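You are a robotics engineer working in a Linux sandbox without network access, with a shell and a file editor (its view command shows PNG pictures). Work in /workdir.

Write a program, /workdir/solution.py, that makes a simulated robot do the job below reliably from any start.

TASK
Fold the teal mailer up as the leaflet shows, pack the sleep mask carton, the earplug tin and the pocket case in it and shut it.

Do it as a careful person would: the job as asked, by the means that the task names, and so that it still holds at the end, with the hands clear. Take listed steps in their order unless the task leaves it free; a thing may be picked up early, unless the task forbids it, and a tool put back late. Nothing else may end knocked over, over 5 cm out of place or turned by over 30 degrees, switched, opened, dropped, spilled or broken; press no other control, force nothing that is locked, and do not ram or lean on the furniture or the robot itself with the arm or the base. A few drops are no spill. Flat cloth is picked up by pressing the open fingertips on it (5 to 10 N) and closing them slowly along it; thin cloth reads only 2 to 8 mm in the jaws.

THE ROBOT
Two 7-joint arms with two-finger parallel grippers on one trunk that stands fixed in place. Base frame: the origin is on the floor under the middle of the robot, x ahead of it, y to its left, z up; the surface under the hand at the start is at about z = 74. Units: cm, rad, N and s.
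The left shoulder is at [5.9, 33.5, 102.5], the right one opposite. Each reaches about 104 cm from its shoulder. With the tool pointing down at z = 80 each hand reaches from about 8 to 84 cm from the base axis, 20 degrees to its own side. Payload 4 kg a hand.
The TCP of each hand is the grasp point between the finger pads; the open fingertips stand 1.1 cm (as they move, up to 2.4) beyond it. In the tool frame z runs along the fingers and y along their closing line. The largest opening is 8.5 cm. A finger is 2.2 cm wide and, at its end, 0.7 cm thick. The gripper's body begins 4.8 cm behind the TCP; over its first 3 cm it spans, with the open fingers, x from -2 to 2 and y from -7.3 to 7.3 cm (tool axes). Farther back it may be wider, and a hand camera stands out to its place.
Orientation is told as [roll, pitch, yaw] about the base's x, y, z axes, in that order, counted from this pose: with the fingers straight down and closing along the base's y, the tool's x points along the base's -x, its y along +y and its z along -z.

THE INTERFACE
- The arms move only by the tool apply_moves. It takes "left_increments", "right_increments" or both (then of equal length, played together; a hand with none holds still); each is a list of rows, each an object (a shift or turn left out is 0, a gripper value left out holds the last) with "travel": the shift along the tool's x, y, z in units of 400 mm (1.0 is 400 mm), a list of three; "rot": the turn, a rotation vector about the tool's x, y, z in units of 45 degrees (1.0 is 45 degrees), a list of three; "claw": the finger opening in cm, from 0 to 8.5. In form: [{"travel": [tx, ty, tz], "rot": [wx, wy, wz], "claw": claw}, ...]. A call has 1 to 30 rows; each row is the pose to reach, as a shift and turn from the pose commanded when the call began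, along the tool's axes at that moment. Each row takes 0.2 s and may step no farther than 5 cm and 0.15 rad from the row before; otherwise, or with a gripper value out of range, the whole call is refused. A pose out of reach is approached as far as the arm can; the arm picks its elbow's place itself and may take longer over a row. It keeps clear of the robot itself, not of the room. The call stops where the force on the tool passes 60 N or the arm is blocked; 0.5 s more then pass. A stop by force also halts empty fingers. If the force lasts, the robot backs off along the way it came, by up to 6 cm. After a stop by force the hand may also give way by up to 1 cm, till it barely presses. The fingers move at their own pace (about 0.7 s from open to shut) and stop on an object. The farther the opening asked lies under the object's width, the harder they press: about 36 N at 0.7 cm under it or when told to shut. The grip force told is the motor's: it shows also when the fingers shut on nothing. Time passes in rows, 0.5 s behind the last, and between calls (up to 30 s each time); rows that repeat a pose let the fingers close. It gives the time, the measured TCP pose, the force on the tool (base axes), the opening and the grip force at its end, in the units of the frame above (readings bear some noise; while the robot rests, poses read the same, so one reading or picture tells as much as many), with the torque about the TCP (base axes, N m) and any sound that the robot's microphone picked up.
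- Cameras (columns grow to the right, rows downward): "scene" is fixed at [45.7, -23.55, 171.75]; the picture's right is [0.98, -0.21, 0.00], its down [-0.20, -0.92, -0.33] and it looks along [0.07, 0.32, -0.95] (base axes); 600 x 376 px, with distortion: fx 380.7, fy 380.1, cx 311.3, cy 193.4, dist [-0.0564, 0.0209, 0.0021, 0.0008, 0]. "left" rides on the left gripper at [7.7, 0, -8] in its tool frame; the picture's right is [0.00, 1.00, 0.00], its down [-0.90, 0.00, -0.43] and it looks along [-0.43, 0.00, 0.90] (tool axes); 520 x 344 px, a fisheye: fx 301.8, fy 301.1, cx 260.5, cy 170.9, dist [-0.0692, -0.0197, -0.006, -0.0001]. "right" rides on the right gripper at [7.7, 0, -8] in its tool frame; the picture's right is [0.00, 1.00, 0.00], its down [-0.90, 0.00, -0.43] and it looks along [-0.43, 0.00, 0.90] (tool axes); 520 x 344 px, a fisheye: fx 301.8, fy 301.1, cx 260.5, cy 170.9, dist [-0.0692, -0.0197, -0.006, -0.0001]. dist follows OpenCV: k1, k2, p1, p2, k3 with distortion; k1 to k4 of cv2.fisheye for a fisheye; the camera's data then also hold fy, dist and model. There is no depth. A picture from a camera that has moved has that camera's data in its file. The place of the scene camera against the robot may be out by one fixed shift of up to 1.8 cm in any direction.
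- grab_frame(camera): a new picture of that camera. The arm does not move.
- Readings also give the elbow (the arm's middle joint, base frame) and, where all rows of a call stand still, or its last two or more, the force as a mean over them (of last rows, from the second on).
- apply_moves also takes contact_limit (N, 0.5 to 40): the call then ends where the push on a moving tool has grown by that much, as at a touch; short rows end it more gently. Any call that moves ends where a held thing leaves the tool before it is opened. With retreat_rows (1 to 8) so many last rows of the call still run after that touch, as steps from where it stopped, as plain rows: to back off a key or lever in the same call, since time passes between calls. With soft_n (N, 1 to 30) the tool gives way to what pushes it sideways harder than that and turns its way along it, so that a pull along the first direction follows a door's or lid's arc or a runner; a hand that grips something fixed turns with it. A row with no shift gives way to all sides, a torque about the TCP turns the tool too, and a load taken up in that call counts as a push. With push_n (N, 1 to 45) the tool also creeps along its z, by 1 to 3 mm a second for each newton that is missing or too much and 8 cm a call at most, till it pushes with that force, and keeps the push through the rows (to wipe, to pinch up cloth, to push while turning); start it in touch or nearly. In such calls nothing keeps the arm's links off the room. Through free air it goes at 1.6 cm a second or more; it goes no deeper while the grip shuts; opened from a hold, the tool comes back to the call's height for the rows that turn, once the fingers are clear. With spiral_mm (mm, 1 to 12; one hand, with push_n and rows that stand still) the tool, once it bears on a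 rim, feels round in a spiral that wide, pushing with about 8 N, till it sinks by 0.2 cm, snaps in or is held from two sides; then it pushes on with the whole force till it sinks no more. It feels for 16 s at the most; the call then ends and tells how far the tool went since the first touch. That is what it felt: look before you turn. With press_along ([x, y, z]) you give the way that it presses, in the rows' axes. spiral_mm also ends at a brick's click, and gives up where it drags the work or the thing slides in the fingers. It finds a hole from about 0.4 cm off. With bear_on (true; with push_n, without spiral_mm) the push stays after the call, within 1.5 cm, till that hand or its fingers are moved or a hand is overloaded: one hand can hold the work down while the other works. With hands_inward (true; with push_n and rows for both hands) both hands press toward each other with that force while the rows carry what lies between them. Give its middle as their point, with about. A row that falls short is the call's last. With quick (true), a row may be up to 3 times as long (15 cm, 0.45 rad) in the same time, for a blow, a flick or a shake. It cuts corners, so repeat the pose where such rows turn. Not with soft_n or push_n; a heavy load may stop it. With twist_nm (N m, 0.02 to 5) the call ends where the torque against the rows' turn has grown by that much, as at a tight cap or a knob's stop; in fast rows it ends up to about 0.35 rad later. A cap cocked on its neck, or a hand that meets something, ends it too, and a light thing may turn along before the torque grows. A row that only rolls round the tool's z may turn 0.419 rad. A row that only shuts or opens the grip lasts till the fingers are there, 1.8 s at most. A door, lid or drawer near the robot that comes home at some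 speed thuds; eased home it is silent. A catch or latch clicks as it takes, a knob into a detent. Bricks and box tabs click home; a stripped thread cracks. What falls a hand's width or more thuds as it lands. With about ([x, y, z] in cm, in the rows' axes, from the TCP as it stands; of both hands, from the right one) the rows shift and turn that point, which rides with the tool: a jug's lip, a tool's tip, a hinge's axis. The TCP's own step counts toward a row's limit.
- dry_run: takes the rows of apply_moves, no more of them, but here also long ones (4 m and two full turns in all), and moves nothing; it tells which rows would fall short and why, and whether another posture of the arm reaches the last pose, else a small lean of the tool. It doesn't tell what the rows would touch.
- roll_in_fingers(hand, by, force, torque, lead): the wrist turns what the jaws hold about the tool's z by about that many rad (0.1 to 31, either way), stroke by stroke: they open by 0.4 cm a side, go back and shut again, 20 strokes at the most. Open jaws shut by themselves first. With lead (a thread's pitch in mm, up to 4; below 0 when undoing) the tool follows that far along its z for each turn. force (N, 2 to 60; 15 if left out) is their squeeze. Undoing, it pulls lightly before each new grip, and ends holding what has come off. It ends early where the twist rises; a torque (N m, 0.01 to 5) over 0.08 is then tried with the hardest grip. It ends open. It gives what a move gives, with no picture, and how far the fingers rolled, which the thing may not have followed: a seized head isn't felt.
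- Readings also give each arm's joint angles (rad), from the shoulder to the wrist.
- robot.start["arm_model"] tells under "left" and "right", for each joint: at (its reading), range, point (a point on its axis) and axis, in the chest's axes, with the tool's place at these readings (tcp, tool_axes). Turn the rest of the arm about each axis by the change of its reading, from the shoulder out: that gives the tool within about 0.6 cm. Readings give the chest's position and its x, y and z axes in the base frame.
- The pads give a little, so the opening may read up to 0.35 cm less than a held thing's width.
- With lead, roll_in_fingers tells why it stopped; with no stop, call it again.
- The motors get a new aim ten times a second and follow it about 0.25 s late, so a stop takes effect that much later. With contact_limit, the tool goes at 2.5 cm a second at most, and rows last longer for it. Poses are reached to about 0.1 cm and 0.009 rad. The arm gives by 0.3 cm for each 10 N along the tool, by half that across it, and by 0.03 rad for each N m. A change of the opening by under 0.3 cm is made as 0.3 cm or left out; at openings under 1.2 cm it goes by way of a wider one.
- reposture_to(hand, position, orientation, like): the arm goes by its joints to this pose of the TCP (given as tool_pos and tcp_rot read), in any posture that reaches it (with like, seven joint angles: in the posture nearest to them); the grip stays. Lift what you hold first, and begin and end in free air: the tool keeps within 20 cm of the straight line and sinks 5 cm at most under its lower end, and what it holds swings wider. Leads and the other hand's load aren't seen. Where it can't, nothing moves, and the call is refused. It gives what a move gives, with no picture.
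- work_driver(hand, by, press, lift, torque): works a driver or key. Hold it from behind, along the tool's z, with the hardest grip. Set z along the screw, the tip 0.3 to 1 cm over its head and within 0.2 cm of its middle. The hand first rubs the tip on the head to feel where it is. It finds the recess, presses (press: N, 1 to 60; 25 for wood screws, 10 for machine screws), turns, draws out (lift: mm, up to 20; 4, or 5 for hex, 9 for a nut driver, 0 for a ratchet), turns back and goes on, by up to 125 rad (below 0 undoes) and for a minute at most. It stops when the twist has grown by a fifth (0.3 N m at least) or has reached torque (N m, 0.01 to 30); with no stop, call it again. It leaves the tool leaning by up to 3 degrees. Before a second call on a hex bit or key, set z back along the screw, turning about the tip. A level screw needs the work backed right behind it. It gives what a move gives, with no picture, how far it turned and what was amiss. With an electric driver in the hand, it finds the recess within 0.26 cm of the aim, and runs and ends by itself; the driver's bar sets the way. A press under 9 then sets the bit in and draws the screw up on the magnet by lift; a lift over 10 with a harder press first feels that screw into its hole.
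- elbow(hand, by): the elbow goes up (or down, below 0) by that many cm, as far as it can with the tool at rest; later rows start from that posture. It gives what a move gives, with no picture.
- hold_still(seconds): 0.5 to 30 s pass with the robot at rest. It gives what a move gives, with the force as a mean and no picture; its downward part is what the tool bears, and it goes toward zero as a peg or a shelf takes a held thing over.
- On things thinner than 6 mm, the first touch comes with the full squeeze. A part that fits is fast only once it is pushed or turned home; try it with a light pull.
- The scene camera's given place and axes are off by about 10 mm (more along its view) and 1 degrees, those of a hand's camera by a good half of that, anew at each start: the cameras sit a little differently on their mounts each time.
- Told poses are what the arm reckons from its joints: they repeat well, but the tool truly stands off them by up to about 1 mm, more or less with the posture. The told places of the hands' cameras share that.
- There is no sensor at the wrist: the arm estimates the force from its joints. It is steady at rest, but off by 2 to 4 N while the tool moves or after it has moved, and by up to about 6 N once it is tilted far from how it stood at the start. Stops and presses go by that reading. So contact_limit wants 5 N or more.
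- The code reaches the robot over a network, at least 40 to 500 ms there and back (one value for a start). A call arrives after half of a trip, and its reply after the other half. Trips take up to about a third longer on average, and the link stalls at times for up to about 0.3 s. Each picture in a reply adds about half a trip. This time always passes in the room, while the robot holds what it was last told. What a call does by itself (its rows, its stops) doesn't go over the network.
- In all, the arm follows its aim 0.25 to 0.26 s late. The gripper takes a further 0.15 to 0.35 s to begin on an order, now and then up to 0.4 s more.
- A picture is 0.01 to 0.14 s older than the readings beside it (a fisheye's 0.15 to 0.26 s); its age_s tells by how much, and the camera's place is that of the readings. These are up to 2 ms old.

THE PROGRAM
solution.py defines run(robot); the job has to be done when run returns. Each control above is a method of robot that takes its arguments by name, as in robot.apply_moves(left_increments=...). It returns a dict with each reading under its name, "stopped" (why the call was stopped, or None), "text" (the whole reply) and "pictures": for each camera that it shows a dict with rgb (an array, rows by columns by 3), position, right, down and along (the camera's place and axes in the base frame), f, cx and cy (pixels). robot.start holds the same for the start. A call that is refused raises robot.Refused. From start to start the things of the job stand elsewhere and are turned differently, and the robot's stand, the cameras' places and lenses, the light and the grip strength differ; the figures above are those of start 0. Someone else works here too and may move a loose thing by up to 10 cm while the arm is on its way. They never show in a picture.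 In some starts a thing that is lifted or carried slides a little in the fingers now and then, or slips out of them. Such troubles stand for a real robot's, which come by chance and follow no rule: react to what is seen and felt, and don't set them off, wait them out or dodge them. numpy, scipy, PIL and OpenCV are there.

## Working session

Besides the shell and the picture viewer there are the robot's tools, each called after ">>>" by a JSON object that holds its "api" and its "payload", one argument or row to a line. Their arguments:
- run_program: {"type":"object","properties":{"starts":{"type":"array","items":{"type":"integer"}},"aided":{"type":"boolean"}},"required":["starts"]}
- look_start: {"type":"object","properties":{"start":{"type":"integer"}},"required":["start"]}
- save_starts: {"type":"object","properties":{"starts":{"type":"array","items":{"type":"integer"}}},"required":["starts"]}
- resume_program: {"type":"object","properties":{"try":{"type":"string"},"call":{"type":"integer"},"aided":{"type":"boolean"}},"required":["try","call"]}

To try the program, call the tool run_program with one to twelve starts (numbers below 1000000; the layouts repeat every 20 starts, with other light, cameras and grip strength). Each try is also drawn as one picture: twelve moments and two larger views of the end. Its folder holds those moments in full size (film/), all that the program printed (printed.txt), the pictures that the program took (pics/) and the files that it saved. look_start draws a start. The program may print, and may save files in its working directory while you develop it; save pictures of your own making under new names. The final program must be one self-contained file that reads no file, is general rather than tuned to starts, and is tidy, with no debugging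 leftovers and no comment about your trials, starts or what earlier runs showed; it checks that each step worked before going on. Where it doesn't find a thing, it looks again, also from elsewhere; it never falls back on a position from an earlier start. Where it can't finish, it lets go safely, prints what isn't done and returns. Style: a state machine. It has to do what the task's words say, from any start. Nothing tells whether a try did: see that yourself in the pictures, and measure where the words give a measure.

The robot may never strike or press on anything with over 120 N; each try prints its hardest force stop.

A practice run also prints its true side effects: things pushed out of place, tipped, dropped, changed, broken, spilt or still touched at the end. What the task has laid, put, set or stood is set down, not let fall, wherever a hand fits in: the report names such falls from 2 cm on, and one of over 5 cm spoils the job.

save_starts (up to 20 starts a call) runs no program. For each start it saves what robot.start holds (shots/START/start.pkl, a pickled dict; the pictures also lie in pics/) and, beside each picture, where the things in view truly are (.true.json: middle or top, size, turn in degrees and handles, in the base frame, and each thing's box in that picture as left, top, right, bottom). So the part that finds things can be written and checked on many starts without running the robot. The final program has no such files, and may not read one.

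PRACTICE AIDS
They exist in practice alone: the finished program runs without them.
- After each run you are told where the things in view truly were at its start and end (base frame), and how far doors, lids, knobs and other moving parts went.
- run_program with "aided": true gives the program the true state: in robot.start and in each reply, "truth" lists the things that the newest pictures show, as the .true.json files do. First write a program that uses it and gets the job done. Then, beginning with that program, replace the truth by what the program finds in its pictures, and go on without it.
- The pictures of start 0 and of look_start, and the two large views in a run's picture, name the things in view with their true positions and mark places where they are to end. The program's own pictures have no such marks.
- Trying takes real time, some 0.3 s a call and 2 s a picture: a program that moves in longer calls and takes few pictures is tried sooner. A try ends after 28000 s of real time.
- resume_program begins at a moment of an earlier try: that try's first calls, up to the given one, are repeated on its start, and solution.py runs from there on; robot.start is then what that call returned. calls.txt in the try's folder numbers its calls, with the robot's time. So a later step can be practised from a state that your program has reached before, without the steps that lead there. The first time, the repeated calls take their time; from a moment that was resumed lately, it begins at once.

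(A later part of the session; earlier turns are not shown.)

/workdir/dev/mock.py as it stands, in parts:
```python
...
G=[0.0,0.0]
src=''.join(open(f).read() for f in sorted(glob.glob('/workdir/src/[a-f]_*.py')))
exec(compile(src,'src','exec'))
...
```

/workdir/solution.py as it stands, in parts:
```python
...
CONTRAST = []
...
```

```bash
cd /workdir && cat src/d_things.py src/e_moves.py
```

```text
# ---------------------------------------------------------------- the table and the three things

def find_table_edge(pictures):
    """The x at which the dark floor gives way to the bright table top, or None."""
    xs = np.arange(6, 50, 0.25)
    grid = level_grid(xs, np.arange(-25, 50, 1.0), TABLE)
    votes = np.zeros(len(xs) - 4)
    for picture in pictures:
        light, seen = picture.from_above(picture.light, grid)
        plain = seen & (picture.from_above(picture.teal, grid)[0] < 0.3)
        step = (light[4:] > 1.4 * light[:-4]) & (light[4:] > 0.45 * picture.white)
        votes += np.sum(step & plain[4:] & plain[:-4], axis=1)
    votes = np.convolve(votes, [1, 2, 3, 2, 1], "same") / 9
    return xs[votes.argmax() + 2] if votes.max() > 40 else None


Thing = namedtuple("Thing", "length width grip symmetry upper lower")
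Place = namedtuple("Place", "x y yaw top")

THICK, TRAY_FLOOR = 1.8, 0.4
THINGS = {                           # the outline that shows, and how far under the top its far and near edges lie
    "carton": Thing(9.5, 4.8, grip=4.8, symmetry=180, upper=0.1, lower=1.9),
    "tin": Thing(4.8, 4.8, grip=5.3, symmetry=15, upper=0.1, lower=0.1),
    "case": Thing(3.35, 3.35, grip=3.5, symmetry=90, upper=0.6, lower=1.7),
}


def likeness(picture, name):
    """Per pixel, from 0 to 1, how much the colour is that of the navy carton, the orange tin or the purple case."""
    ground = (picture.light > 0.6 * picture.white) & (picture.teal < 0.1)
    rgb = cv2.GaussianBlur(picture.rgb, (0, 0), 1.0) / np.median(picture.rgb[ground], axis=0) + 0.02
    red, green, blue = rgb.transpose(2, 0, 1)

    def above(value, low, high):
        return np.clip((value - low) / (high - low), 0, 1)

    def near(image, size):
        return cv2.dilate(cv2.blur(image, (5, 5)), np.ones((size, size)))

    orange = above(red / blue, 1.5, 2.8) * above(red, 0.5, 0.7)
    if name == "tin":
        return orange
    navy = above(blue / np.maximum(red, green), 1.2, 1.45)
    darker = (1 - green / cv2.morphologyEx(green, cv2.MORPH_CLOSE, np.ones((101, 101)))) * (1 - picture.teal)
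    if name == "carton":
        return np.maximum(navy, near(navy, 17) * above(darker, 0.35, 0.65))
    purple = above(np.minimum(red, blue) / green, 1.01, 1.07) * above(darker, 0.05, 0.15)
    shiny = 0.7 * above(darker, 0.2, 0.45) * above(green, 0.12, 0.2) * (1 - near(orange, 21))
    return np.max([purple, shiny, near(purple, 17) * above(darker, 0.35, 0.65)], axis=0) * (1 - near(navy, 9))


def rim(name):
    """Points round a thing's outline and the outward direction at each."""
    length, width = THINGS[name][:2]
    if name == "tin":
        normals = np.array([[*cos_sin(angle), 0] for angle in range(0, 360, 10)])
        return normals * length / 2, normals
    normals = np.repeat([(1, 0, 0), (-1, 0, 0), (0, 1, 0), (0, -1, 0)], 9, axis=0)
    along = np.tile(np.linspace(-0.8, 0.8, 9), 4)[:, None] * normals[:, [1, 0, 2]]
    return (normals + along) * vec(length / 2, width / 2, 0), normals


def find_thing(pictures, name, near, within, top=TRAY_FLOOR + THICK, least=0.42):
    """A thing's place in a square round `near`, or None. Several pictures also tell how high it lies."""
    thing, maps, (points, normals), cell = THINGS[name], [likeness(p, name) for p in pictures], rim(name), 0.25
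    grid = level_grid(*[np.arange(c - within - 6, c + within + 6, cell) for c in near[:2]], TABLE + top - thing.upper)
    views = [p.from_above(m, grid) for p, m in zip(pictures, maps)]
    plan = (sum(m * seen for m, seen in views) / np.maximum(sum(seen for _, seen in views), 1)).astype(np.float32)
    trials = []
    for yaw in range(0, thing.symmetry, 10):
        kernel = np.zeros((61, 61), np.float32)
        for offset in (-0.9, -0.5, 0.7, 1.1):
            cells = np.round((points + offset * normals) @ turn("z", yaw).T / cell).astype(int) + 30
            np.add.at(kernel, (cells[:, 0], cells[:, 1]), -np.sign(offset))
        match = cv2.filter2D(plan, -1, kernel)[24:-24, 24:-24]
        trials.append((match.max(), *grid[24:-24, 24:-24].reshape(-1, 3)[match.argmax(), :2], yaw, top))

    def contrast(place, band):
        R = turn("z", place[2])
        outline, outward = vec(*place[:2], TABLE + place[3]) + points @ R.T, normals @ R.T
        steps = []
        for picture, image in zip(pictures, maps):
            faces_us = np.sum((picture.position - outline) * outward, axis=1, keepdims=True) > 0
            offsets = band * vec(-1, -0.6, -0.2, 0.2, 0.6, 1)[:, None, None] * outward
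            values, seen = picture.from_above(image, outline - UP * np.where(faces_us, thing.lower, thing.upper) + offsets)
            steps.append((values[:3].mean(axis=0) - values[3:].mean(axis=0))[seen.all(axis=0)])
        steps = np.concatenate(steps)
        return steps.sum() / max(len(steps), 0.7 * len(points)) - (0.02 if len(pictures) > 1 else 1) * (place[3] - top) ** 2

    place = vec(*max(trials)[1:])
    for band in (1.4, 0.5):
        simplex = place + band * np.vstack([np.zeros(4), np.diag([0.8, 0.8, 10, 0.4])])
        place = minimize(lambda p: -contrast(p, band), place, method="Nelder-Mead",
                         options=dict(initial_simplex=simplex, xatol=0.02, fatol=0.001)).x
    CONTRAST.append(contrast(place, 0.5))
    return Place(*place) if contrast(place, 0.5) > least else None


CONTRAST = []


def tray_outline(places):
    """The tray lies across the carton, with the tin in its middle and the other two at its ends."""
    carton, tin, case = (vec(*places[name][:2]) for name in THINGS)
    axis = vec(*cos_sin(places["carton"].yaw + 90))
    axis *= np.sign(axis @ (tin + case - 2 * carton))
    middle = np.median([carton + 7.4 * axis, tin, case - 7.1 * axis], axis=0)
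    return Frame(*middle, places["carton"].yaw).world(
        [(7.3 * a, 12.3 * b, 0) for k in np.linspace(-1, 1, 25) for a, b in ((k, 1), (k, -1), (1, k), (-1, k))])[:, :2]


def grasp_frame(name, places):
    """Where to take a thing: a frame on it, u pointing away from the hand's camera, with room for both fingers."""
    thing, place = THINGS[name], places[name]
    others = [Frame(*p[:3]).world(rim(other)[0] * 1.05) for other, p in places.items() if other != name]
    fingers = [(u, side * (thing.grip / 2 + out), 0) for u in (-1.1, 0, 1.1) for out in (0.5, 1.4) for side in HAND]

    def merit(frame):
        room = [np.linalg.norm(frame.world(fingers)[:, None] - outline, axis=2).min() for outline in others]
        return min([1.2] + room) - 0.002 * abs(frame.yaw + 30)

    yaws = 12 - (12 - place.yaw) % thing.symmetry - np.arange(0, 180, thing.symmetry)
    return max((Frame(place.x, place.y, yaw) for yaw in yaws), key=merit)


# ---------------------------------------------------------------- hand poses in the mailer's frame

LID_RAISED = 47                      # the back wall's angle when the lid first rests on the right hand


def hinged(angle, along, under=0.0):
    """(outward, up) from a crease to a point `along` a panel raised by `angle` and `under` its outer face."""
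    c, s = cos_sin(angle)
    return along * c + under * s, along * s - under * c


def sweep(start, end, step=8.0):
    """Evenly spaced values or tuples from start to end."""
    return np.linspace(start, end, 1 + max(1, int(np.ceil(np.max(np.abs(np.subtract(end, start))) / step))))


def open_tips(opening, x=0.0, y=0.0):
    return x, y, tip_length(max(opening, 1.0))


def view(side, target, twist, distance, ahead=0.0, left=0.0):
    """The hand's camera looks at a point of the room from that distance."""
    def make(more_ahead, more_left):
        R = tool(twist, ahead + more_ahead, left + more_left)
        return Pose(target - R @ (distance * unit((-0.23, 0, 1)) + vec(7.7, 0, -8)), R, 8.5)

    return within_reach(side, target, make)


def on_front_edge(frame, first, second, lean=0.0):
    """The two open fingertips in front of the front wall's crease, each at its (outward, up)."""
    a, b = vec(-HALF_U - first[0], -4.6, first[1]), vec(-HALF_U - second[0], 4.6, second[1])
    y, x = unit(b - a), -vec(cos_sin(lean)[0], 0, cos_sin(lean)[1])
    x = unit(x - y * (x @ y))
    return frame.pose((a + b) / 2, np.c_[x, y, np.cross(x, y)], 8.5, open_tips(8.5, -1.1))


def on_front_wall(frame, side, angle=90.0, along=3.0, claw=None, forward=0.0):
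    """The jaws astride the front wall, which stands at that angle."""
    def pose(lean, angle=90.0, along=3.0, forward=0.0):
        (out, up), (twist, v) = hinged(angle, along), (270, 3.3) if side == LEFT else (-90, -2.5)
        return frame.pose((-HALF_U - out - forward, v, CARD / 2 + up), turn("y", angle - 90) @ tool(twist, 0, lean), claw)

    return pose(roomy_lean(pose) if side == LEFT else -38, angle, along, forward)


def under_lid(frame, v, above=0.0):
    """The shut right hand, from the right, low enough to get under the lid and high enough to pass over the tray."""
    return frame.pose((12.5, v, 4.2 + above), tool(-75, 0, -70), 0)


def behind_back_wall(frame, angle, v=-5.0):
    """The shut right hand, from the right, flat on the outer face of the lid and, past upright, of the back wall."""
    out, up = hinged(angle, np.interp(angle, (60, 95, 125), (11.5, 9.0, 5.8)), np.interp(angle, (95, 157), (1.2, 0.9)))
    R = tool(0, np.interp(angle, (LID_RAISED, 85, 125, 157), (8, 20, 20, 5)),
             -np.interp(angle, (LID_RAISED, 95, 135), (80, 68, 35)))
    return frame.pose((HALF_U + out, v, CARD / 2 + up), turn("y", max(0, 90 - angle)) @ R, 0)


def behind_flap(frame, side, end, crease, along, angle, lean, swing, gap=0.0):
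    """The shut hand, from its side, on the outer face of an ear or wing whose upright crease is at (u, v, z)."""
    c, s = cos_sin(angle)
    out, inward = hinged(angle, along, CARD / 2 + 0.6 * abs(c) + 0.45 * abs(s) + gap)
    R = turn("z", side * np.interp(angle, (70, 150), (0, swing))) @ tool(110 if side == LEFT else -90, 0, lean * side)
    return frame.pose((end * (crease[0] - inward), side * (crease[1] + out), crease[2]), R, 0)


def under_side_flap(frame, side, angle):
    """The inner finger's back carries the free edge of a side flap, which is raised by that angle.

    The left hand is rolled while it leans, or its elbow would swing out to the room's wall.
    """
    lean, opening = np.interp(angle, (24, 62), (52, 0)), np.interp(angle, (45, 70), (0, 5))
    twist = np.interp(angle, (24, 42, 60), (60, 30, 0)) if side == LEFT else 0.0
    (out, up), (c, s) = hinged(angle, 13.17, CARD / 2), cos_sin(twist)
    back = (opening / 2 + 0.9) * c + 1.1 * s
    return frame.pose((0, side * (HALF_V + out), CARD / 2 + up), tool(twist, 0, lean * side), opening,
                      (back * s, -side * back * c, tip_length(max(opening, 1.0)) - np.interp(angle, (45, 70), (2.7, 2.3))))


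def rolling(frame, side, v, z):
    """The tip of the inner finger at (v, z), the jaws 5 cm open."""
    return frame.pose((0, side * v, z), tool(0), 5, open_tips(5, 0, -side * 2.85))


def astride_roll(frame, side, opening, z):
    """The jaws astride a side wall, the outer finger on its outer face."""
    return frame.pose((0, side * (HALF_V + CARD / 2 - max(opening, 0.9) / 2), z), tool(0), opening, open_tips(opening))


def on_back_ear(frame, side, back, above=0.0, claw=None):
    """The jaws astride a folded back ear, the back wall standing at that angle."""
    swing = turn("y", 90 - back)
    R = swing @ tool(0, -20)
    return frame.pose(vec(HALF_U, side * 8.65, CARD / 2) + swing @ vec(-2.9, 0, 3.0) - above * R[:, 2], R, claw)


def on_lid_edge(frame, side, back, claw):
    """The jaws astride the upright lid, near its top corner on that side."""
    R = tool(90 * side, 0, 25 * side)
    return frame.pose(vec(HALF_U, side * 5.3, 16.1) - back * R[:, 2], R, claw)


def lid_and_tuck(lid, tuck):
    """In (u, z): the tuck's crease, and the directions and outer normals of the lid and the tuck."""
    def direction(angle):
        c, s = cos_sin(angle)
        return vec(-s, c), vec(c, s)

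    return vec(HALF_U, RIM) + LID * direction(lid)[0], direction(lid), direction(lid + tuck)


def on_tuck(frame, lid, tuck, v=-5.2, claw=None):
    """The level right hand pinches the tuck from the right."""
    crease, _, (along, _) = lid_and_tuck(lid, tuck)
    (u, z), x = crease + 4.3 * along, -vec(along[0], 0, along[1])
    return frame.pose((u, v, z), np.c_[x, np.cross((0, 1, 0), x), (0, 1, 0)], claw)


def spanning(frame, first, second):
    """The right hand's fingertips at two points (u, z), from the first toward the second."""
    opening, way = min(8.5, np.linalg.norm(second - first)), unit(second - first)
    u, z = first + way * opening / 2
    R = turn("y", -np.degrees(np.arctan2(way[1], way[0]))) @ tool(-90, 0, -20)
    return frame.pose((u, 2.5, z), R, opening, open_tips(opening, -1.1))


def cage(frame, lid, tuck, along, gap=0.0):
    """One fingertip on the outer face of the tuck, `along` it, the other on that of the lid."""
    crease, (lid_way, lid_out), (tuck_way, tuck_out) = lid_and_tuck(lid, tuck)
    return spanning(frame, crease + along * tuck_way + (CARD / 2 + gap) * tuck_out,
                    crease - 3.3 * lid_way + (CARD / 2 + gap + np.interp(tuck, (95, 112), (0.3, 0.1))) * lid_out)


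def on_lid(frame, lid, height=0.0):
    """The rear fingertip on the lid, the other out in front of the box."""
    crease, (way, out), _ = lid_and_tuck(lid, 0)
    point = crease - 3.3 * way + CARD / 2 * out + (0, height)
    return spanning(frame, point + (-6, 0.3), point)


def on_thing(frame, name, point, claw=None):
    """The right hand's jaws on a thing whose foot is at that point. The tin goes near the lid, so the hand leans off it."""
    lean = 15 if name == "tin" else 3
    return frame.pose(np.add(point, (0, 0, 0.4 + 1.1 * cos_sin(lean)[1])), tool(0, -lean), claw,
                      open_tips(THINGS[name].grip))
```

```bash
cd /workdir && sed -n 1,330p src/f_job.py
```

```text
# ---------------------------------------------------------------- the state machine

SIDE_LEAN = {LEFT: 45, RIGHT: 64}    # the left elbow has to keep off the room's wall
PACKED_AT = {"carton": (0.5, CARD), "tin": (2.4, CARD + THICK), "case": (-2.3, CARD + THICK)}    # u and foot


def both(name):
    return [(name, side) for side in HAND]


def ears(side):
    return [("back ear", side), ("front ear", side)]


def roll(side):
    return [("outer", side), ("strip", side), ("inner", side)]


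class Job:
    """Each state does one step and checks it. After trouble the hands let go, look again and repeat the state."""

    STATES = [                       # the step, what it acts on, and the creases that it moves
        ("survey", (), []),
        ("find_tray", (), []),
        ("square_up", (), []),
        ("raise_front_wall", (), ["front"] + both("front ear")),
        ("raise_back_wall", (), ["back", "front"]),
        ("crease_back_wall", (), ["back"] + both("back ear")),
        ("fold_ears", (LEFT,), ["front", "back"] + ears(LEFT)),
        ("fold_ears", (RIGHT,), ["front", "back"] + ears(RIGHT)),
        ("roll_side", (RIGHT,), roll(RIGHT) + ["front", "back"]),
        ("roll_side", (LEFT,), roll(LEFT)),
        *[("pack", (name,), []) for name in THINGS],
        ("fold_wing", (LEFT,), ["lid", ("wing", LEFT)]),
        ("fold_wing", (RIGHT,), ["lid", ("wing", RIGHT)]),
        ("shut_lid", (), ["lid", "tuck"]),
    ]
    TRIES = 5

    def __init__(self, robot):
        self.robot, self.arms = robot, Arms(robot)
        self.errors = {side: np.zeros(6) for side in HAND}
        self.box, self.edge, self.tray, self.places = flat_blank(), None, None, {}
        self.before, self.state, self.tries = self.box, 0, 0

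    def run(self):
        while self.state < len(self.STATES):
            try:
                self.step(*self.STATES[self.state])
                self.state, self.tries, self.arms.clicks = self.state + 1, 0, 0
            except (Trouble, self.robot.Refused) as trouble:
                print(f"{self.STATES[self.state][0]}: {trouble}")
                self.arms.let_go()
                self.tries += 1
                if self.tries == self.TRIES:
                    print("Not done:", ", ".join(name for name, _, _ in self.STATES[self.state:]))
                    return
        print("The mailer is folded, packed and shut.")

    def step(self, name, subject, creases):
        self.arms.start_afresh(*HAND)
        if self.tries and self.tray is not None:
            self.look({crease: 100 for crease in creases}, aheads=(8, -16))
        self.before = dict(self.box)
        getattr(self, name)(*subject)

    # ------------------------------------------------------------ looking

    @property
    def frame(self):
        return Frame(self.box["x"], self.box["y"], self.box["yaw"])

    def shoot(self, side):
        reply = self.arms.listen(self.robot.grab_frame(camera=HAND[side]))
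        return Picture(side, reply["pictures"][HAND[side]], self.errors[side])

    def look(self, spans=None, sides=HAND, target=(2, 0, 5), aheads=(-16,)):
        """Photograph the mailer with the free hands and measure its place and the angles in `spans`."""
        arms, pictures = self.arms, []
        for ahead in aheads:
            arms.play({side: arms.way_home(side)[:not pictures]
                       + [view(side, self.frame.world(target), 75 * side, 34, ahead, 34 * side)] for side in sides})
            pictures += [self.shoot(side) for side in sides]
        self.measure(pictures, spans or {})

    def measure(self, pictures, spans):
        box, support = fit_mailer(pictures, self.box, self.before, spans)
        if support < 0.45:
            raise Trouble("the mailer does not look as expected")
        self.box = box
        return support

    def expect(self, crease, least):
        if self.box[crease] < least:
            raise Trouble(f"{crease} stands at only {self.box[crease]:.0f} degrees")

    def locate(self, near):
        """Photograph a spot on the table from three sides. Returns the names of the loose things found round it."""
        arms, pictures = self.arms, []
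        arms.move(RIGHT, arms.way_home(RIGHT)[0])
        for twist, ahead, left in ((-170, 0, 0), (-90, 0, 20), (-10, -12, 0)):
            arms.move(RIGHT, view(RIGHT, vec(*near[:2], TABLE + 2), twist, 35, ahead, left))
            pictures.append(self.shoot(RIGHT))
        found = {name: find_thing(pictures, name, near, 18) for name in (THINGS if self.tray is None else self.places)}
        self.places.update({name: place for name, place in found.items() if place})
        return {name for name in found if found[name]}

    def search(self, name):
        """Look for a thing where it was last seen, then all over the right half of the table."""
        spots = [self.places[name]] if name in self.places else []
        for spot in spots + [(self.edge + x, y) for y in (-18, 0, -34) for x in (24, 10, 38)]:
            if name in self.locate(spot) or name in self.places and self.in_box(name):
                return
        raise Trouble(f"the {name} is not in sight")

    def in_box(self, name):
        u, v, _ = self.frame.local((*self.places[name][:2], 0))
        return abs(u) < HALF_U - 1 and abs(v) < HALF_V - 2

    # ------------------------------------------------------------ where the mailer has room

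    def clear_of_tray(self, x, y, yaw):
        """The pose, moved to the left as far as the low parts of the mailer need to pass the tray."""
        placed = place_panels({**self.box, "x": x, "y": y, "yaw": yaw})
        card = np.vstack([SAMPLES[name][0] @ R.T + t for name, (R, t) in placed.items()])
        gaps = self.tray[:, None] - card[card[:, 2] < TABLE + 3, :2]
        return vec(x, y + np.max(gaps[abs(gaps[..., 0]) < 1.0, 1] + 1.0, initial=0.0), yaw)

    def route(self, x, y=14.0, count=12):
        """Poses from where the mailer lies to its working place at that x, square to the robot."""
        start = vec(self.box["x"], self.box["y"], wrap(self.box["yaw"]))
        return np.array([start] + [self.clear_of_tray(*pose)
                                   for pose in np.linspace(start, self.clear_of_tray(x, y, 0.0), count)[1:]])

    def box_route(self, y):
        """The route to that y, or as near as the tray allows, at a distance where both arms work freely."""
        return self.route(max(45.0, self.edge + 15), y)

    # ------------------------------------------------------------ moves that several states share

    def press(self, side, point, R, depth, claw=0, slide=0.0):
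        """Come down on a flat panel and hold it to the table."""
        at = open_tips(claw)
        low = vec(*point, CARD + 1.1 * abs(R[2, 0]) + (claw / 2 + 0.45) * abs(R[2, 1]))
        self.arms.move(side, self.frame.pose(low + 9 * UP, R, claw, at), self.frame.pose(low + UP, R, claw, at))
        self.arms.move(side, self.frame.pose(low, R, claw, at),
                       self.frame.pose(low + (slide, 0, -depth), R, claw, at), step=0.5)
        if self.arms.force(side)[2] < 8:
            raise Trouble("the hand does not bear on the card")

    def unpress(self, side):
        self.arms.move(side, self.arms.shift(side, 2.5 * UP), step=0.7)

    def pinch(self, side):
        self.arms.grip(side, 0)
        if not self.arms.pinches(side):
            raise Trouble("no card between the jaws")

    def take_front_wall(self, side):
        """Pinch the front wall and hold it upright."""
        forward = 3.5 * cos_sin(self.box["front"])[0]
        self.arms.move(side, *[on_front_wall(self.frame, side, 90, z, 6, forward) for z in (19, 4)],
                       on_front_wall(self.frame, side, claw=6))
        self.pinch(side)
        self.box["front"] = 90

    def leave_front_wall(self, side):
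        self.arms.grip(side, 4)
        self.arms.move(side, on_front_wall(self.frame, side, along=13))
        self.box["front"] = 89 if self.box["outer", RIGHT] > 80 else 84

    def draw_along(self, side, route):
        """Take the mailer by its front wall, draw it over the table and keep hold of it."""
        self.take_front_wall(side)
        self.arms.move(side, *[on_front_wall(Frame(*pose), side) for pose in route[1:]], step=1.5)
        self.box.update(zip(POSE_KEYS, route[-1]))

    def move_along(self, route):
        """Bring the mailer to the end of a route, unless it is near enough already."""
        if np.any(abs(route[-1] - route[0]) > (3, 2, 8)):
            self.draw_along(RIGHT, route)
            self.leave_front_wall(RIGHT)
            self.look()
            self.arms.rest(*HAND)

    def fold_flap(self, side, end, crease, along, start, most, swing, hold, sag=0.0):
        """Push an ear or a wing round its upright crease, so far and for so long that it springs back to square.

        `sag` tells how far outside the crease's place the flap begins, as its wall leans outward.
        """
        def pose(angle, gap=0.0, by=(0, 0, 0)):
            p, R, claw = behind_flap(self.frame, side, end, crease, along, angle, SIDE_LEAN[side], swing, gap)
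            return Pose(p + self.frame.axes @ np.add(by, (end * np.interp(angle, (50, 130), (sag, 0)), 0, 0)), R, claw)

        start = min(start, 0)
        self.arms.move(side, pose(start, 1.8, (0, 3 * side, 7)), pose(start, 1.8, (0, 3 * side, 1)), pose(start, 1.8),
                       *map(pose, sweep(start, most, 12)), step=3)
        if hold + self.tries:
            self.arms.wait(hold + self.tries)
        self.arms.move(side, *map(pose, sweep(most - 15, 50, 20)), pose(50, 0, (0, 3 * side, 4)))

    # ------------------------------------------------------------ states: getting ready

    def survey(self):
        """Find the mailer, learn from it how the hand cameras truly sit, and find the table's edge."""
        arms, offset = self.arms, 4 * self.tries * (-1) ** self.tries
        arms.play({side: [Pose(vec(33 + abs(offset), 24 * side + 4 + offset, 110), tool(10 * side), 8.5)] for side in HAND})
        pictures = [self.shoot(side) for side in HAND]
        self.box = find_mailer(pictures)
        for side in HAND:
            arms.rest(-side)
            for twist, ahead in ((10, 0), (90, 0), (175, -5)):
                arms.move(side, view(side, self.frame.world((5, 0, 0)), twist * side, 38, ahead))
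                pictures.append(self.shoot(side))
        self.box, support = fit_edges(pictures, self.box, {"x": 3, "y": 3, "yaw": 5}, self.errors, (16, 12, 8, 5, 3, 3))
        self.edge = find_table_edge(pictures)
        if support < 0.7 or self.edge is None:
            self.errors = {side: np.zeros(6) for side in HAND}
            raise Trouble("the pictures do not agree")

    def find_tray(self):
        """Find the three things and from them the tray, which the mailer has to keep off."""
        self.search("tin")
        self.locate(self.places["tin"])
        for name in THINGS:
            if name not in self.places:
                self.search(name)
        self.tray = tray_outline(self.places)

    def square_up(self):
        """Slide the flat blank, under a fingertip of each hand, until its lid points away from the robot."""
        arms = self.arms
        for _ in range(10):
            self.look(target=(5, 0, 0))
            route = self.route(self.edge + 15.3)
            change = route - route[0]
            if np.all(abs(change[-1]) < (0.8, 1.2, 4)):
                return
            route = route[0] + 1.15 * change[np.all(abs(change) < (12, 12, 36), axis=1)]
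            corners = [vec(8.5 * a, 10.8 * b, 0) for a in (1, -1) for b in (1, -1)]
            corner = max(corners, key=lambda c: (turn("z", route[:, 2].mean()) @ c)[1])

            def tips(poses, z):
                def tip(side, place):
                    return within_reach(side, place, lambda ahead, left: Frame().pose(
                        place - TABLE * UP, tool(45 * side, ahead, left), 0))

                return {side: [tip(side, Frame(*pose).world(side * corner + z * UP)) for pose in poses] for side in HAND}

            arms.play(tips(route[:1], 9))
            arms.play(tips(route[:1], 1.2))
            arms.play(tips(route[:1], -0.2), step=0.4)
            arms.play(tips(route, -0.2), step=1.0)
            arms.play(tips(route[-1:], 2), step=0.7)
            self.box.update(zip(POSE_KEYS, route[0] + 0.85 * (route[-1] - route[0])))
        raise Trouble("the blank does not follow the fingers")

    # ------------------------------------------------------------ states: folding

    def raise_front_wall(self):
        """The left hand pins the floor; the right one works its fingertips under the front wall and lifts it."""
        arms = self.arms
        if self.box["front"] > 50:
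            return
        if self.tries:
            self.square_up()
        arms.play({LEFT: [self.frame.pose((6, 5, 20), tool(180, 28, 28), 0)], RIGHT: arms.way_home(RIGHT)})
        arms.swing_elbow(LEFT, [-0.5, 1.05, -0.45, 1.1, 0.2, 1.9, 0.1])
        self.press(LEFT, (3.2, 2), tool(180, 32, 28), 1.4, slide=-0.7)
        arms.move(RIGHT, view(RIGHT, self.frame.world((-8, 0, 0)), -20, 27, 0, -20))
        self.measure([self.shoot(RIGHT)], {})
        frame, edge = self.frame, 6.25
        arms.move(RIGHT, *[on_front_edge(frame, (edge + 1, z), (edge + 1.5, z)) for z in (9, 0.5)])
        arms.move(RIGHT, on_front_edge(frame, (edge + 1, -0.25), (edge + 1.5, -0.25)), step=0.3)
        z, r = frame.local(arms.point(RIGHT, open_tips(8.5, -1.1)))[2] - 0.03, edge - 0.6
        arms.move(RIGHT, on_front_edge(frame, (edge + 1, z - 0.15), (edge + 1.5, z)),
                  on_front_edge(frame, (r, z - 0.35), (r + 0.5, z - 0.05)), step=0.4)
        arms.move(RIGHT, on_front_edge(frame, (r - 0.1, z + 1), (r + 0.5, z)),
                  on_front_edge(frame, (r + 0.5, z + 1), (r - 0.1, z)),
                  on_front_edge(frame, (r + 0.4, z + 0.6), (r - 0.2, z + 0.6)), pace=0.04)

        def carrying(angle):
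            c, s = cos_sin(angle)
            tip = (np.interp(angle, (60, 90), (r, 5.0)) * c,
                   np.interp(angle, (60, 90), (edge, 5.2)) * s - np.interp(angle, (22, 60, 90), (1.1, 1.2, 0)))
            return on_front_edge(frame, tip, tip, np.interp(angle, (15, 70), (0, 10)))

        arms.move(RIGHT, *map(carrying, sweep(22, 158, 10)), step=0.8)
        arms.wait(25)
        arms.move(RIGHT, *map(carrying, sweep(150, 90, 15)))
        arms.move(RIGHT, *[on_front_edge(frame, tip, tip, 10) for tip in ((3, 6), (edge, 8))], step=2)
        arms.move(RIGHT, frame.pose((-8, -18, 18), tool(-20, 0, -20), 8.5))
        self.unpress(LEFT)
        arms.start_afresh(*HAND)
        self.box.update({"front": 85, ("front ear", LEFT): -30, ("front ear", RIGHT): -30})
        self.look({"front": 85, ("front ear", LEFT): 30, ("front ear", RIGHT): 30})
        self.expect("front", 50)

    def raise_back_wall(self):
        """Lift the blank by its front wall so that a finger gets under the lid, and fold the back wall upright."""
        self.move_along(self.route(self.edge + 15.3, np.clip(self.box["y"], 14, 28)))
        arms, frame = self.arms, self.frame
        if self.box["back"] > 40:
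            return
        self.take_front_wall(LEFT)
        arms.move(RIGHT, under_lid(frame, -19, 12), under_lid(frame, -19))
        down, tilt = arms.goal[LEFT], turn(frame.axes[:, 0], -12)
        if arms.move(LEFT, Pose(down.p + frame.axes @ vec(2.5, 0, 15.5), tilt @ down.R, None), step=2, carrying=True):
            raise Trouble("the blank slipped out of the jaws")
        self.peek("lifted")
        arms.move(RIGHT, under_lid(frame, -9), step=2)
        self.peek("entered")
        arms.play({LEFT: [down._replace(p=down.p + 6 * UP), down], RIGHT: [behind_back_wall(frame, LID_RAISED)]}, step=1.5)
        self.peek("lowered")
        self.leave_front_wall(LEFT)
        lean = roomy_lean(lambda lean: frame.pose((-0.2, 1, 0), tool(270, -8, lean)))
        self.press(LEFT, (-0.2, 1), tool(270, -8, lean), 0.8)
        self.peek("pressed")
        arms.move(RIGHT, *[behind_back_wall(frame, a) for a in sweep(LID_RAISED, 97, 4)])
        arms.wait(8 + 4 * self.tries)
        self.peek("up")
        arms.move(RIGHT, *[behind_back_wall(frame, a) for a in sweep(90, LID_RAISED)], behind_back_wall(frame, LID_RAISED, -19))
        self.unpress(LEFT)
        self.box.update(front=84, back=47)
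        self.look({"front": 15, "back": 47})
        self.expect("back", 40)

    def crease_back_wall(self):
        """The left hand pins the side flap; the right one folds the back wall far over, so that it stays up."""
        self.raise_back_wall()
```

```bash
cd /workdir && sed -n 330,620p src/f_job.py; cat src/z_run.py; cat dev/harness.py
```

```text
        self.raise_back_wall()
        arms, frame = self.arms, self.frame
        arms.move(LEFT, frame.pose((0, 18.5, 16), tool(270, 0, 15)))
        self.press(LEFT, (0, 18.5), tool(270, 0, 15), 1.1, claw=8)
        arms.move(RIGHT, under_lid(frame, -19, 12), under_lid(frame, -19))
        arms.move(RIGHT, under_lid(frame, -9), *[behind_back_wall(frame, a) for a in sweep(LID_RAISED, 178, 6)], step=1.5)
        arms.move(RIGHT, *[behind_back_wall(frame, a) for a in sweep(170, 60, 10)], behind_back_wall(frame, 60, -19), step=2)
        self.unpress(LEFT)
        self.box.update({"front": 80, "back": 75, ("back ear", LEFT): -14, ("back ear", RIGHT): -14})
        self.look({"front": 20, "back": 50, "lid": 10, ("back ear", LEFT): 20, ("back ear", RIGHT): 20})
        self.expect("back", 58)

    def fold_ears(self, side):
        """One hand holds the front wall upright while the other folds the two ears on its side."""
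        back_ear, front_ear = ears(side)
        self.draw_along(-side, self.box_route(14.0))
        self.look({"back": 10}, [side])
        self.arms.move(side, self.frame.pose((3, 15 * side, 22), tool(90 * side, 0, 35 * side), 0))
        if self.box[back_ear] < 80:
            self.fold_flap(side, 1, (HALF_U + 0.3, EAR_V, 2.6), 3.8, self.box[back_ear], 168, 57 - 0.6 * SIDE_LEAN[side], 15,
                           2.6 / np.tan(np.radians(self.box["back"])) - 0.3)
        if self.box[front_ear] < 80:
            self.fold_flap(side, -1, (HALF_U, EAR_V, 3.0), 3.6, self.box[front_ear], 162, 0, 15)
        self.leave_front_wall(-side)
        self.box.update({back_ear: 90, front_ear: 90})
        self.look({"back": 12, "front": 10, back_ear: 110, front_ear: 110}, aheads=(8, -16))
        for ear in ears(side):
            self.expect(ear, 80)

    def lift_side_flap(self, side):
        """The holding hand tips the box, so that the other gets under the flat side flap and can raise it."""
        arms, frame, holder = self.arms, self.frame, -side
        down, under = arms.goal[holder], under_side_flap(frame, side, 24)
        pivot = frame.world((0, holder * HALF_V, 0))
        tipped = [Pose(pivot + R @ (down.p - pivot), R @ down.R, None)
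                  for R in (turn(frame.axes[:, 0], side * angle) for angle in sweep(0, 18, 3))]
        outside = under._replace(p=under.p - 3.9 * under.R[:, 2])
        arms.move(side, outside._replace(p=outside.p + 13 * UP), outside)
        arms.move(holder, *tipped)
        arms.move(side, under, step=1.5)
        arms.move(holder, *tipped[::-1])
        for stretch in ((24, 34), (34, 48), (48, 64), (64, 82)):
            arms.move(side, *[under_side_flap(frame, side, a) for a in sweep(*stretch, 4)[1:]], step=1, pace=0.06)

    def lock_side(self, side):
        """Swing the inner wall down and squeeze it against the outer one until its tabs click into the floor's slots."""
        arms, frame = self.arms, self.frame
        arms.move(side, rolling(frame, side, 4.7, 6.4), step=1)
        self.peek("level")
        arms.move(side, rolling(frame, side, 4.7, 3.5), step=1)
        for opening, z in ((4.6, 1.6), (3.8, 1.0), (3.0, 0.8), (2.3, 0.8), (1.7, 0.8), (1.3, 0.8)):
            arms.move(side, astride_roll(frame, side, opening, z), step=0.5)
        self.peek("near")
        for opening, depth in ((0.95, 0.2), (0.6, 1.0), (0.9, 1.0), (0.6, 1.5), (0, 1.5)):
            arms.move(side, astride_roll(frame, side, opening, 0.7))
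            if arms.opening(side) < 0.75:
                raise Trouble("the side wall is not between the jaws")
            arms.move(side, arms.shift(side, -depth * UP), step=0.3)
            arms.wait(4)
            self.peek("pressed")
            arms.move(side, arms.shift(side, depth * UP))
            if arms.clicks:
                break
        else:
            raise Trouble("the tabs do not click home")
        arms.grip(side, 3)
        arms.move(side, arms.shift(side, 8 * UP))

    def seat(self, side):
        """Press on the top of a locked side wall, which takes its tabs fully home. Tells whether the hand bore on it."""
        self.arms.move(side, self.frame.pose((0, side * 8.2, 8), tool(0), 0))
        self.arms.move(side, self.frame.pose((0, side * 8.2, 4.8), tool(0)), step=0.3)
        bears = self.arms.force(side)[2] > 12
        self.arms.move(side, self.arms.shift(side, 4 * UP), step=0.7)
        return bears

    def roll_side(self, side):
        """Raise a side flap, roll it over the two ears and lock it.

        For the first side the left hand holds the back wall just short of upright: if that wall leans out, its ear
        holds the roll up, and if it leans in, the roll lands on its top edge.
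        """
        arms, holder = self.arms, -side
        self.draw_along(holder, self.box_route(14.0 if side == RIGHT else 10.0))
        self.look({"back": 10}, [side])
        frame = self.frame
        if self.box["outer", side] < 35:
            self.lift_side_flap(side)
        else:
            arms.move(side, rolling(frame, side, 17, 22), rolling(frame, side, 17, 8), under_side_flap(frame, side, 82), step=2)
        arms.move(side, *[rolling(frame, side, *tip) for tip in ((8.2, 10.6), (6.5, 9.8), (5.2, 8.4))], step=1)
        self.peek("half")
        if side == RIGHT:
            self.leave_front_wall(holder)
            arms.start_afresh(holder)
            arms.move(holder, *[on_back_ear(frame, holder, self.box["back"], above, 4) for above in (11, 5, 0)])
            self.pinch(holder)
            arms.move(holder, *[on_back_ear(frame, holder, a) for a in sweep(self.box["back"], 87, 4)])
            self.peek("upright")
        self.box.update(zip(roll(side) + ears(side), (90, 93, 86, 90, 90)))
        self.lock_side(side)
        seated = self.seat(side)
        arms.grip(holder, 4)
        arms.move(holder, arms.shift(holder, -10 * arms.goal[holder].R[:, 2]))
        self.box.update(front=89, back=89)
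        self.look({("outer", side): 20, "lid": 10})
        self.expect(("outer", side), 82)
        if not seated:
            arms.move(side, self.frame.pose((0, side * 8.2, 24), tool(0), 0))
            if not self.seat(side):
                raise Trouble("the hand misses the top of the side wall")

    # ------------------------------------------------------------ states: packing

    def carry(self, name, *poses, **options):
        """Move the right hand with a thing in its jaws. If it is lost, remember where."""
        arms = self.arms
        why = arms.move(RIGHT, *poses, carrying=True, **options)
        if abs(arms.opening(RIGHT) + 0.1 - THINGS[name].grip) > 0.45 or "left the tool" in (why or ""):
            self.places[name] = Place(*arms.point(RIGHT)[:2], self.places[name].yaw, TRAY_FLOOR + THICK)
            raise Trouble(f"the {name} is not in the jaws")
        return why

    def pick(self, name):
        """Hover over a thing until a picture shows it right between the jaws, then take it."""
        arms, width, frame = self.arms, THINGS[name].grip, grasp_frame(name, self.places)
        arms.move(RIGHT, on_thing(frame, name, (0, 0, 24), 8.5))
        for _ in range(5):
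            arms.move(RIGHT, on_thing(frame, name, (0, 0, 10)))
            picture, place, aimed = self.shoot(RIGHT), self.places[name], frame
            place = find_thing([picture], name, place, 4, place.top) or find_thing([picture], name, place, 12, place.top)
            self.places[name] = place or self.places[name]
            frame = grasp_frame(name, self.places)
            if np.linalg.norm(frame.origin - aimed.origin) < 0.6 and abs(frame.yaw - aimed.yaw) < 25:
                break
        foot = np.clip(self.places[name].top - THICK - 0.2, TRAY_FLOOR - 0.1 * self.tries, 3)
        arms.move(RIGHT, on_thing(frame, name, (0, 0, 7), width + 1.1), on_thing(frame, name, (0, 0, foot + 2.3)))
        arms.move(RIGHT, on_thing(frame, name, (0, 0, foot)), step=0.5, contact_limit=9)
        if frame.local(arms.point(RIGHT, open_tips(width)))[2] > foot + 1.4:
            raise Trouble(f"a finger has met something beside the {name}")
        arms.grip(RIGHT, width - 0.8)
        self.carry(name, on_thing(frame, name, (0, 0, 3)), step=1)
        return frame

    def pack(self, name):
        """Carry a thing round the upright lid and set it down on the box's middle line.

        The hand has room only there, so the carton goes on the floor and the other two go on top of it.
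        """
        arms, (u, foot) = self.arms, PACKED_AT[name]
        arms.rest(LEFT)
        self.search(name)
        if self.in_box(name):
            del self.places[name]
            return
        self.move_along(self.box_route(np.clip(self.places[name].y + 23, self.box["y"], 26)))
        source, frame, entry = self.pick(name), self.frame, 0.0 if name == "carton" else u
        self.carry(name, on_thing(source, name, (0, 0, 8.5)),
                   *[on_thing(frame, name, (*spot, 8.5)) for spot in ((-1.5, -22), (-1.5, -10), (entry, 0))], step=3)
        self.peek("over")
        for _ in range(3):
            if name == "carton":
                frame = self.aim_carton()
            self.carry(name, *[on_thing(frame, name, point) for point in (
                (entry, 0, 8.5), (entry, 0, foot + 0.9), (u, 0, foot + 0.6), (u, 0, CARD - 0.2))], step=0.5, contact_limit=9)
            if frame.local(arms.point(RIGHT))[2] < 5:
                break
            self.carry(name, on_thing(frame, name, (entry, 0, 8.5)))
            self.measure([self.shoot(RIGHT)], {})
            frame = self.frame
        else:
            self.carry(name, on_thing(frame, name, (-1.5, -22, 8.5)), on_thing(source, name, (0, 0, 8.5)))
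            self.carry(name, on_thing(source, name, (0, 0, 0)), step=0.5, contact_limit=9)
            raise Trouble(f"the {name} does not go in")
        self.peek("down")
        arms.grip(RIGHT, THINGS[name].grip + 0.9)
        arms.move(RIGHT, arms.shift(RIGHT, 3 * UP), on_thing(frame, name, (0, 0, 14)), step=1.5)
        self.peek("inside")
        arms.move(RIGHT, on_thing(frame, name, (-3, -8, 26), 8.5))
        del self.places[name]

    def aim_carton(self):
        """The carton has little room, so see how it sits in the jaws. Returns the box's frame, shifted to suit."""
        frame, foot = self.frame, self.arms.point(RIGHT, open_tips(THINGS["carton"].grip)) - 0.45 * UP
        held = find_thing([self.shoot(RIGHT)], "carton", foot, 2.5, foot[2] - TABLE + THICK)
        slid = (vec(held.x, held.y, 0) - foot) @ frame.axes[:, 0] if held else 0.0
        return Frame(*frame.world((-np.clip(slid, -0.8, 2.5), 0, 0))[:2], frame.yaw)

    # ------------------------------------------------------------ states: shutting

    def fold_wing(self, side):
        """One hand holds the lid's top edge while the other folds the wing on its side."""
        self.move_along(self.box_route(10.0))
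        arms, frame, wing = self.arms, self.frame, ("wing", side)
        arms.move(side, frame.pose((6, 20 * side, 26), tool(90 * side, 0, 45 * side), 0))
        arms.move(-side, on_lid_edge(frame, -side, 13, 5), on_lid_edge(frame, -side, 0, 5))
        self.pinch(-side)
        self.fold_flap(side, 1, (HALF_U, LID_V, 13.0), 4.0, 0, 168, 64 - 0.6 * SIDE_LEAN[side], 0)
        arms.move(side, arms.shift(side, 8 * UP))
        arms.grip(-side, 5)
        arms.move(-side, on_lid_edge(frame, -side, 13, 5))
        self.box[wing] = 85
        self.look({wing: 85, "lid": 10})
        self.expect(wing, 78)

    def crease_tuck(self):
        """Pinch the tuck from the right, bend the lid far down and back, then the tuck."""
        arms, frame, lid, tuck = self.arms, self.frame, self.box["lid"], self.box["tuck"]
        arms.move(RIGHT, frame.pose((6, -22, 24), tool(-90, 0, -75), 4), frame.pose((6, -22, 22), tool(-180, 0, -85)),
                  on_tuck(frame, lid, tuck, -14), on_tuck(frame, lid, tuck))
        self.pinch(RIGHT)
        self.check_hold()
        bends = ((lid, tuck), (42, 15), (80, 10), (42, 45), (42, 97), (42, 52))
        arms.move(RIGHT, *[on_tuck(frame, *b) for pair in zip(bends, bends[1:]) for b in sweep(*pair, 6)[1:]])
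        arms.grip(RIGHT, 4)
        arms.move(RIGHT, on_tuck(frame, 42, 52, -18), frame.pose((-5, -18, 24), tool(-90, 0, -60), 8))
        self.box.update(lid=40, tuck=46)

    def hold_down(self):
        """The left hand, nearly level, bears on the top of the left wall, where it is clear of the lid and its wing."""
        def holding(v, z):
            return self.frame.pose((3.2, v, z), tool(180, 0, 80), 0, (0, -0.7, 2.4))

        self.arms.move(LEFT, holding(12.5, 24), holding(11, 7.6), holding(8.35, 7.4))
        self.arms.move(LEFT, holding(8.35, 5.5), step=0.4)
        self.check_hold()

    def check_hold(self):
        if self.arms.force(LEFT)[2] < 6:
            raise Trouble("the left hand does not bear on the box")

    def steer_tuck(self):
        """With a fingertip on the lid and one on the tuck, bend the tuck under and lower it behind the front wall."""
        def follow(*bends):
            for pair in zip(bends, bends[1:]):
                arms.move(RIGHT, *[cage(frame, *bend) for bend in sweep(*pair, 3)[1:]])
                self.check_hold()
                self.peek("cage")

        arms, frame, start = self.arms, self.frame, (self.box["lid"], self.box["tuck"], 3.8)
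        arms.move(RIGHT, cage(frame, *start, 3), cage(frame, *start, 0.3))
        follow(start, (58, 68, 3.8), (58, 82, 3.8), (51, 97, 3.8), (47, 112, 3.8))
        for tuck in (122, 130, 138):
            way_in = (47, 112, 3.8), (47, tuck, 3.8), (60, tuck, 3.6), (70, tuck - 9, 2.9)
            follow(*way_in)
            if np.linalg.norm(arms.force(RIGHT)) < 10:
                return
            follow(*way_in[::-1])
        raise Trouble("the tuck does not pass the front wall")

    def shut_lid(self):
        """The left hand holds the box down; the right one steers the tuck in and presses the lid home."""
        arms, frame = self.arms, self.frame
        self.hold_down()
        if self.box["tuck"] < 35:
            self.crease_tuck()
        self.peek("creased")
        self.check_hold()
        arms.move(RIGHT, frame.pose((-4, -4, 23), tool(-90, 0, -20), 8.5))
        if self.box["lid"] < 72:
            self.steer_tuck()
        arms.move(RIGHT, on_lid(frame, 70))
        self.peek("onlid")
        arms.move(RIGHT, *[on_lid(frame, a) for a in (78, 85, 90, 93)], step=0.4)
        self.peek("shut")
        arms.move(RIGHT, on_lid(frame, 90, 8), step=0.6)
        self.unpress(LEFT)
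        self.box.update(lid=90, tuck=88)
        self.look({"lid": 50})
        self.expect("lid", 83)
        arms.rest(*HAND)


def run(robot):
    Job(robot).run()


import json, traceback, pickle, glob, os, time
np.set_printoptions(precision=1,suppress=True,linewidth=200)
def log(*a): open('log.txt','a').write(' '.join(str(x) for x in a)+'\n')
KEY={'front wall':'front','back wall':'back','lid':'lid','tuck flap':'tuck'}
for _s in HAND:
    for _a,_b in (('front ear','front ear'),('back ear','back ear'),('outer wall','outer'),('wall top','strip'),('inner wall','inner'),('lid wing','wing')):
        KEY[f'{HAND[_s]} {_a}']=(_b,_s)
NM={'carton':'sleep mask carton','tin':'earplug tin','case':'pocket case'}
def ab(k): return k[:2].upper() if isinstance(k,str) else HAND[k[1]][0]+''.join(w[0] for w in k[0].split())
class Wrapped:
    def __init__(s,robot): s.r=robot; s.start=robot.start; s.Refused=robot.Refused; s.n=0; s.T={}; s.all={}; s.last=robot.start
    def __getattr__(s,name):
        def f(**kw):
            r=getattr(s.r,name)(**kw); s.n+=1; s.last=r
            if 'left_elbow' in r: open('joints.txt','a').write(' '.join(f'{v:.2f}' for v in [s.n]+[x for h in ('left','right') for k in ('tool_pos','tcp_rot','elbow','joint angles') for x in r[h+'_'+k]])+'\n')
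            for t in r.get('truth') or []:
                if name=='grab_frame': s.T[t['name'].replace('teal mailer ','')]=t
            s.all.update(s.T)
            ex=[l[:200] for l in r['text'].split('\n') if not l.startswith(('left_','right_','chest','clock','left joints','right joints'))]
            ex=[l for l in ex if name!='grab_frame' or 'heard' in l]
            if ex and (r.get('stopped') or any('heard' in l or 'far as' in l for l in ex)): log('   !',s.n,ex)
            return r
        return f
class Dev(Job):
    def true_state(s):
        T=s.robot.T; st={KEY[n]:t['now'] for n,t in T.items() if n in KEY}
        if 'teal mailer' in T: m=T['teal mailer']; st.update(x=m['centre'][0],y=m['centre'][1],yaw=wrap(m['yaw']+90))
        return st
    def hands(s):
        F=s.frame
        return ' '.join(f"|{HAND[h][0]}{F.local(s.arms.point(h))} F{(s.arms.force(h)@F.axes).round(0)} o{s.arms.opening(h):.2f}" for h in HAND if F.local(s.arms.point(h))[2]<22)
    def peek(s,tag,cams=None):
        if not PEEK or not any(s.sname.startswith(p) for p in PEEK): return
        s.robot.T={}
        for c in cams or CAMS: s.arms.listen(s.robot.grab_frame(camera=c))
        t=s.true_state(); m=s.robot.T.get('teal mailer',{}); old=getattr(s,'seen',{})
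        log(f'  {s.robot.n} {tag}',s.hands(),m.get('centre'),round(t.get('yaw',0)),'t',m.get('tilt'),' '.join(f'{ab(k)}{v:.0f}' for k,v in t.items() if k not in POSE_KEYS and abs(v-old.get(k,0))>1.5),s.items() if s.sname.startswith('pack') else [(ab(KEY[n]),s.frame.local(v['centre']).round(1).tolist()) for n,v in s.robot.T.items() if KEY.get(n) in (('wing',-1),('back ear',-1),'lid')] if tag in ('lifted','entered') else '')
        s.seen={**old,**{k:v for k,v in t.items() if abs(v-old.get(k,0))>1.5}}
    def shoot(s,side):
        p=super().shoot(side); p.n=s.robot.n; return p
    def measure(s,pictures,spans,**kw):
        prior=dict(s.box); t0=time.time(); sup=super().measure(pictures,spans,**kw); t=s.true_state()
        rec=dict(pics=[(p.n,p.side) for p in pictures],prior=prior,spans=spans,errors=dict(s.errors),truth=t,state=s.sname,fit=dict(s.box))
        pickle.dump(rec,open(f'look{s.robot.n:04d}.pkl','wb'))
        sh=sup
        keys=[k for k in t if k not in POSE_KEYS and (k in spans or abs(t[k]-s.box[k])>8)]
        log(f'  {s.robot.n} look',np.array([s.box[k] for k in POSE_KEYS]),'err',np.array([s.box[k]-t.get(k,np.nan) for k in POSE_KEYS]),f'sup {sh:.2f}',' '.join(f'{ab(k)} {s.box[k]:.0f}/{t[k]:.0f}' for k in keys))
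        s.seen={**getattr(s,'seen',{}),**t}
        if TRUTH: s.box.update(t)
        s.robot.T={}
        return sup
    def look(s,*a,**k):
        s.robot.T={}; return super().look(*a,**k)
    def item_err(s,name,p):
        t=s.robot.T.get(NM[name])
        if p is None or t is None: return f'{name} {p is not None}/{t is not None}'
        return f'{name}({p.x:.1f},{p.y:.1f}) e{np.array([p.x-t["centre"][0],p.y-t["centre"][1],wrap(p.yaw-t["yaw"],THINGS[name].symmetry),p.top+TABLE-t["foot_top_z"][1]])}'
    def locate(s,near):
        s.robot.T={}; CONTRAST.clear(); r=super().locate(near)
        log(f'  {s.robot.n} locate',*[s.item_err(n,s.places[n]) for n in THINGS if n in r],np.round(CONTRAST,2)*100); return r
    def items(s):
        return ' '.join(f'{n}{s.frame.local(t["centre"])}t{t["tilt"]}' for n in NM if (t:=s.robot.T.get(NM[n])))
    def pick(s,name):
        CONTRAST.clear(); r=super().pick(name); log(f'  {s.robot.n} picked',s.hands(),np.round(CONTRAST,2)*100); return r
    def step(s,name,subject,creases):
        s.sname=name; a=s.arms
        if 'clock' not in s.robot.last: a.note(s.robot.hold_still(seconds=0.5))
        keep={k:v for k,v in s.__dict__.items() if k not in ('robot','arms','pictures')}
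        pickle.dump(dict(job=keep,arms=dict(base=a.base,goal=a.goal,clicks=a.clicks),n=s.robot.n,sig=sig(getattr(s.robot,'last',s.robot.start)),T=s.robot.all),open(f'ckpt{s.robot.n:04d}.pkl','wb'))
        log(f'{s.robot.n} == {name} {subject} try{s.tries} t={a.reply["clock"]:.0f}')
        if name==STOP: raise SystemExit
        try: return super().step(name,subject,creases)
        except (Trouble,s.robot.Refused) as e:
            log('  TROUBLE',s.robot.n,str(e)[:200],[f'{f.name}:{f.lineno}' for f in traceback.extract_tb(e.__traceback__)][2:],s.hands())
            if HALT:
                for c in ('scene','left','right'): s.robot.grab_frame(camera=c)
                raise SystemExit
            raise
def sig(r): return (round(r['clock'],1),)+tuple(np.round(r['left_tool_pos']+r['right_tool_pos'],1))
class U(pickle.Unpickler):
    def find_class(s,m,n): return globals()[n] if n in ('Pose','Thing') else super().find_class(m,n)
_dump=pickle.dump
def plain(o):
    if isinstance(o,Pose): return ('POSE',)+tuple(o)
    if isinstance(o,Place): return ('PLACE',)+tuple(o)
    if isinstance(o,dict): return {k:plain(v) for k,v in o.items()}
    return o
def unplain(o):
    if isinstance(o,tuple) and len(o)==4 and isinstance(o[0],str) and o[0]=='POSE': return Pose(*o[1:])
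    if isinstance(o,tuple) and len(o)==5 and isinstance(o[0],str) and o[0]=='PLACE': return Place(*o[1:])
    if isinstance(o,dict): return {k:unplain(v) for k,v in o.items()}
    return o
class pickle:
    import pickle as P
    dump=staticmethod(lambda o,f: _dump(plain(o),f))
    load=staticmethod(lambda f: unplain(pickle.P.load(f)))
def run(robot):
    try:
        job=Dev(Wrapped(robot))
        if robot.start['clock']>1:
            me=np.array(sig(robot.start)); best=None
            for f in sorted(glob.glob('/workdir/runs/*/ckpt*.pkl'))[::-1][:400]:
                c=pickle.load(open(f,'rb')); d=np.abs(np.array(c['sig'])-me); d=d[1:].max()+0.02*d[0]
                if best is None or d<best[0]: best=(d,c,f)
            d,c,f=best; log('resume',f,round(d,2))
            job.__dict__.update(c['job']); job.before=dict(job.box); job.arms.__dict__.update(c['arms']); job.arms.clicks*=job.tries>0; job.robot.n=c['n']; job.robot.all=c['T']
            for h in HAND:
                if np.array_equal(job.arms.base[h].p,job.arms.goal[h].p): job.arms.goal[h]=job.arms.base[h]
        job.run(); log(job.robot.n,'end',job.arms.reply['clock'])
    except SystemExit: pass
    except Exception: log(traceback.format_exc()[-900:])
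```

```bash
cd /workdir && cat > dev/final <<'EOF'
#!/usr/bin/env python3
import glob,re,ast
t=''.join(open(f).read() for f in sorted(glob.glob('/workdir/src/[a-f]_*.py'))+['/workdir/src/z_run.py'])
t=re.sub(r'(?m)^ *self\.peek\(.*\)\n','',t)
t=re.sub(r'(?m)^ *CONTRAST\.append.*\n','',t)
t=t.replace('CONTRAST = []\n\n\n','')
assert 'peek' not in t and 'CONTRAST' not in t and 'truth' not in t
ast.parse(t)
open('/workdir/solution.py','w').write(t)
print(len(t.splitlines()),'lines; long:',[i+1 for i,l in enumerate(t.splitlines()) if len(l)>120])
EOF
chmod +x dev/final && dev/final && python3 -m pyflakes solution.py 2>&1 | head; grep -n "^def run" -B4 -A3 solution.py
```

```text
1417 lines; long: [352, 646, 649, 724, 760, 825, 1037, 1078, 1141, 1147, 1160, 1161, 1174, 1200, 1221, 1241, 1280, 1313]
python3.13: No module named pyflakes
1412-        self.expect("lid", 83)
1413-        arms.rest(*HAND)
1414-
1415-
1416:def run(robot):
1417-    Job(robot).run()
```

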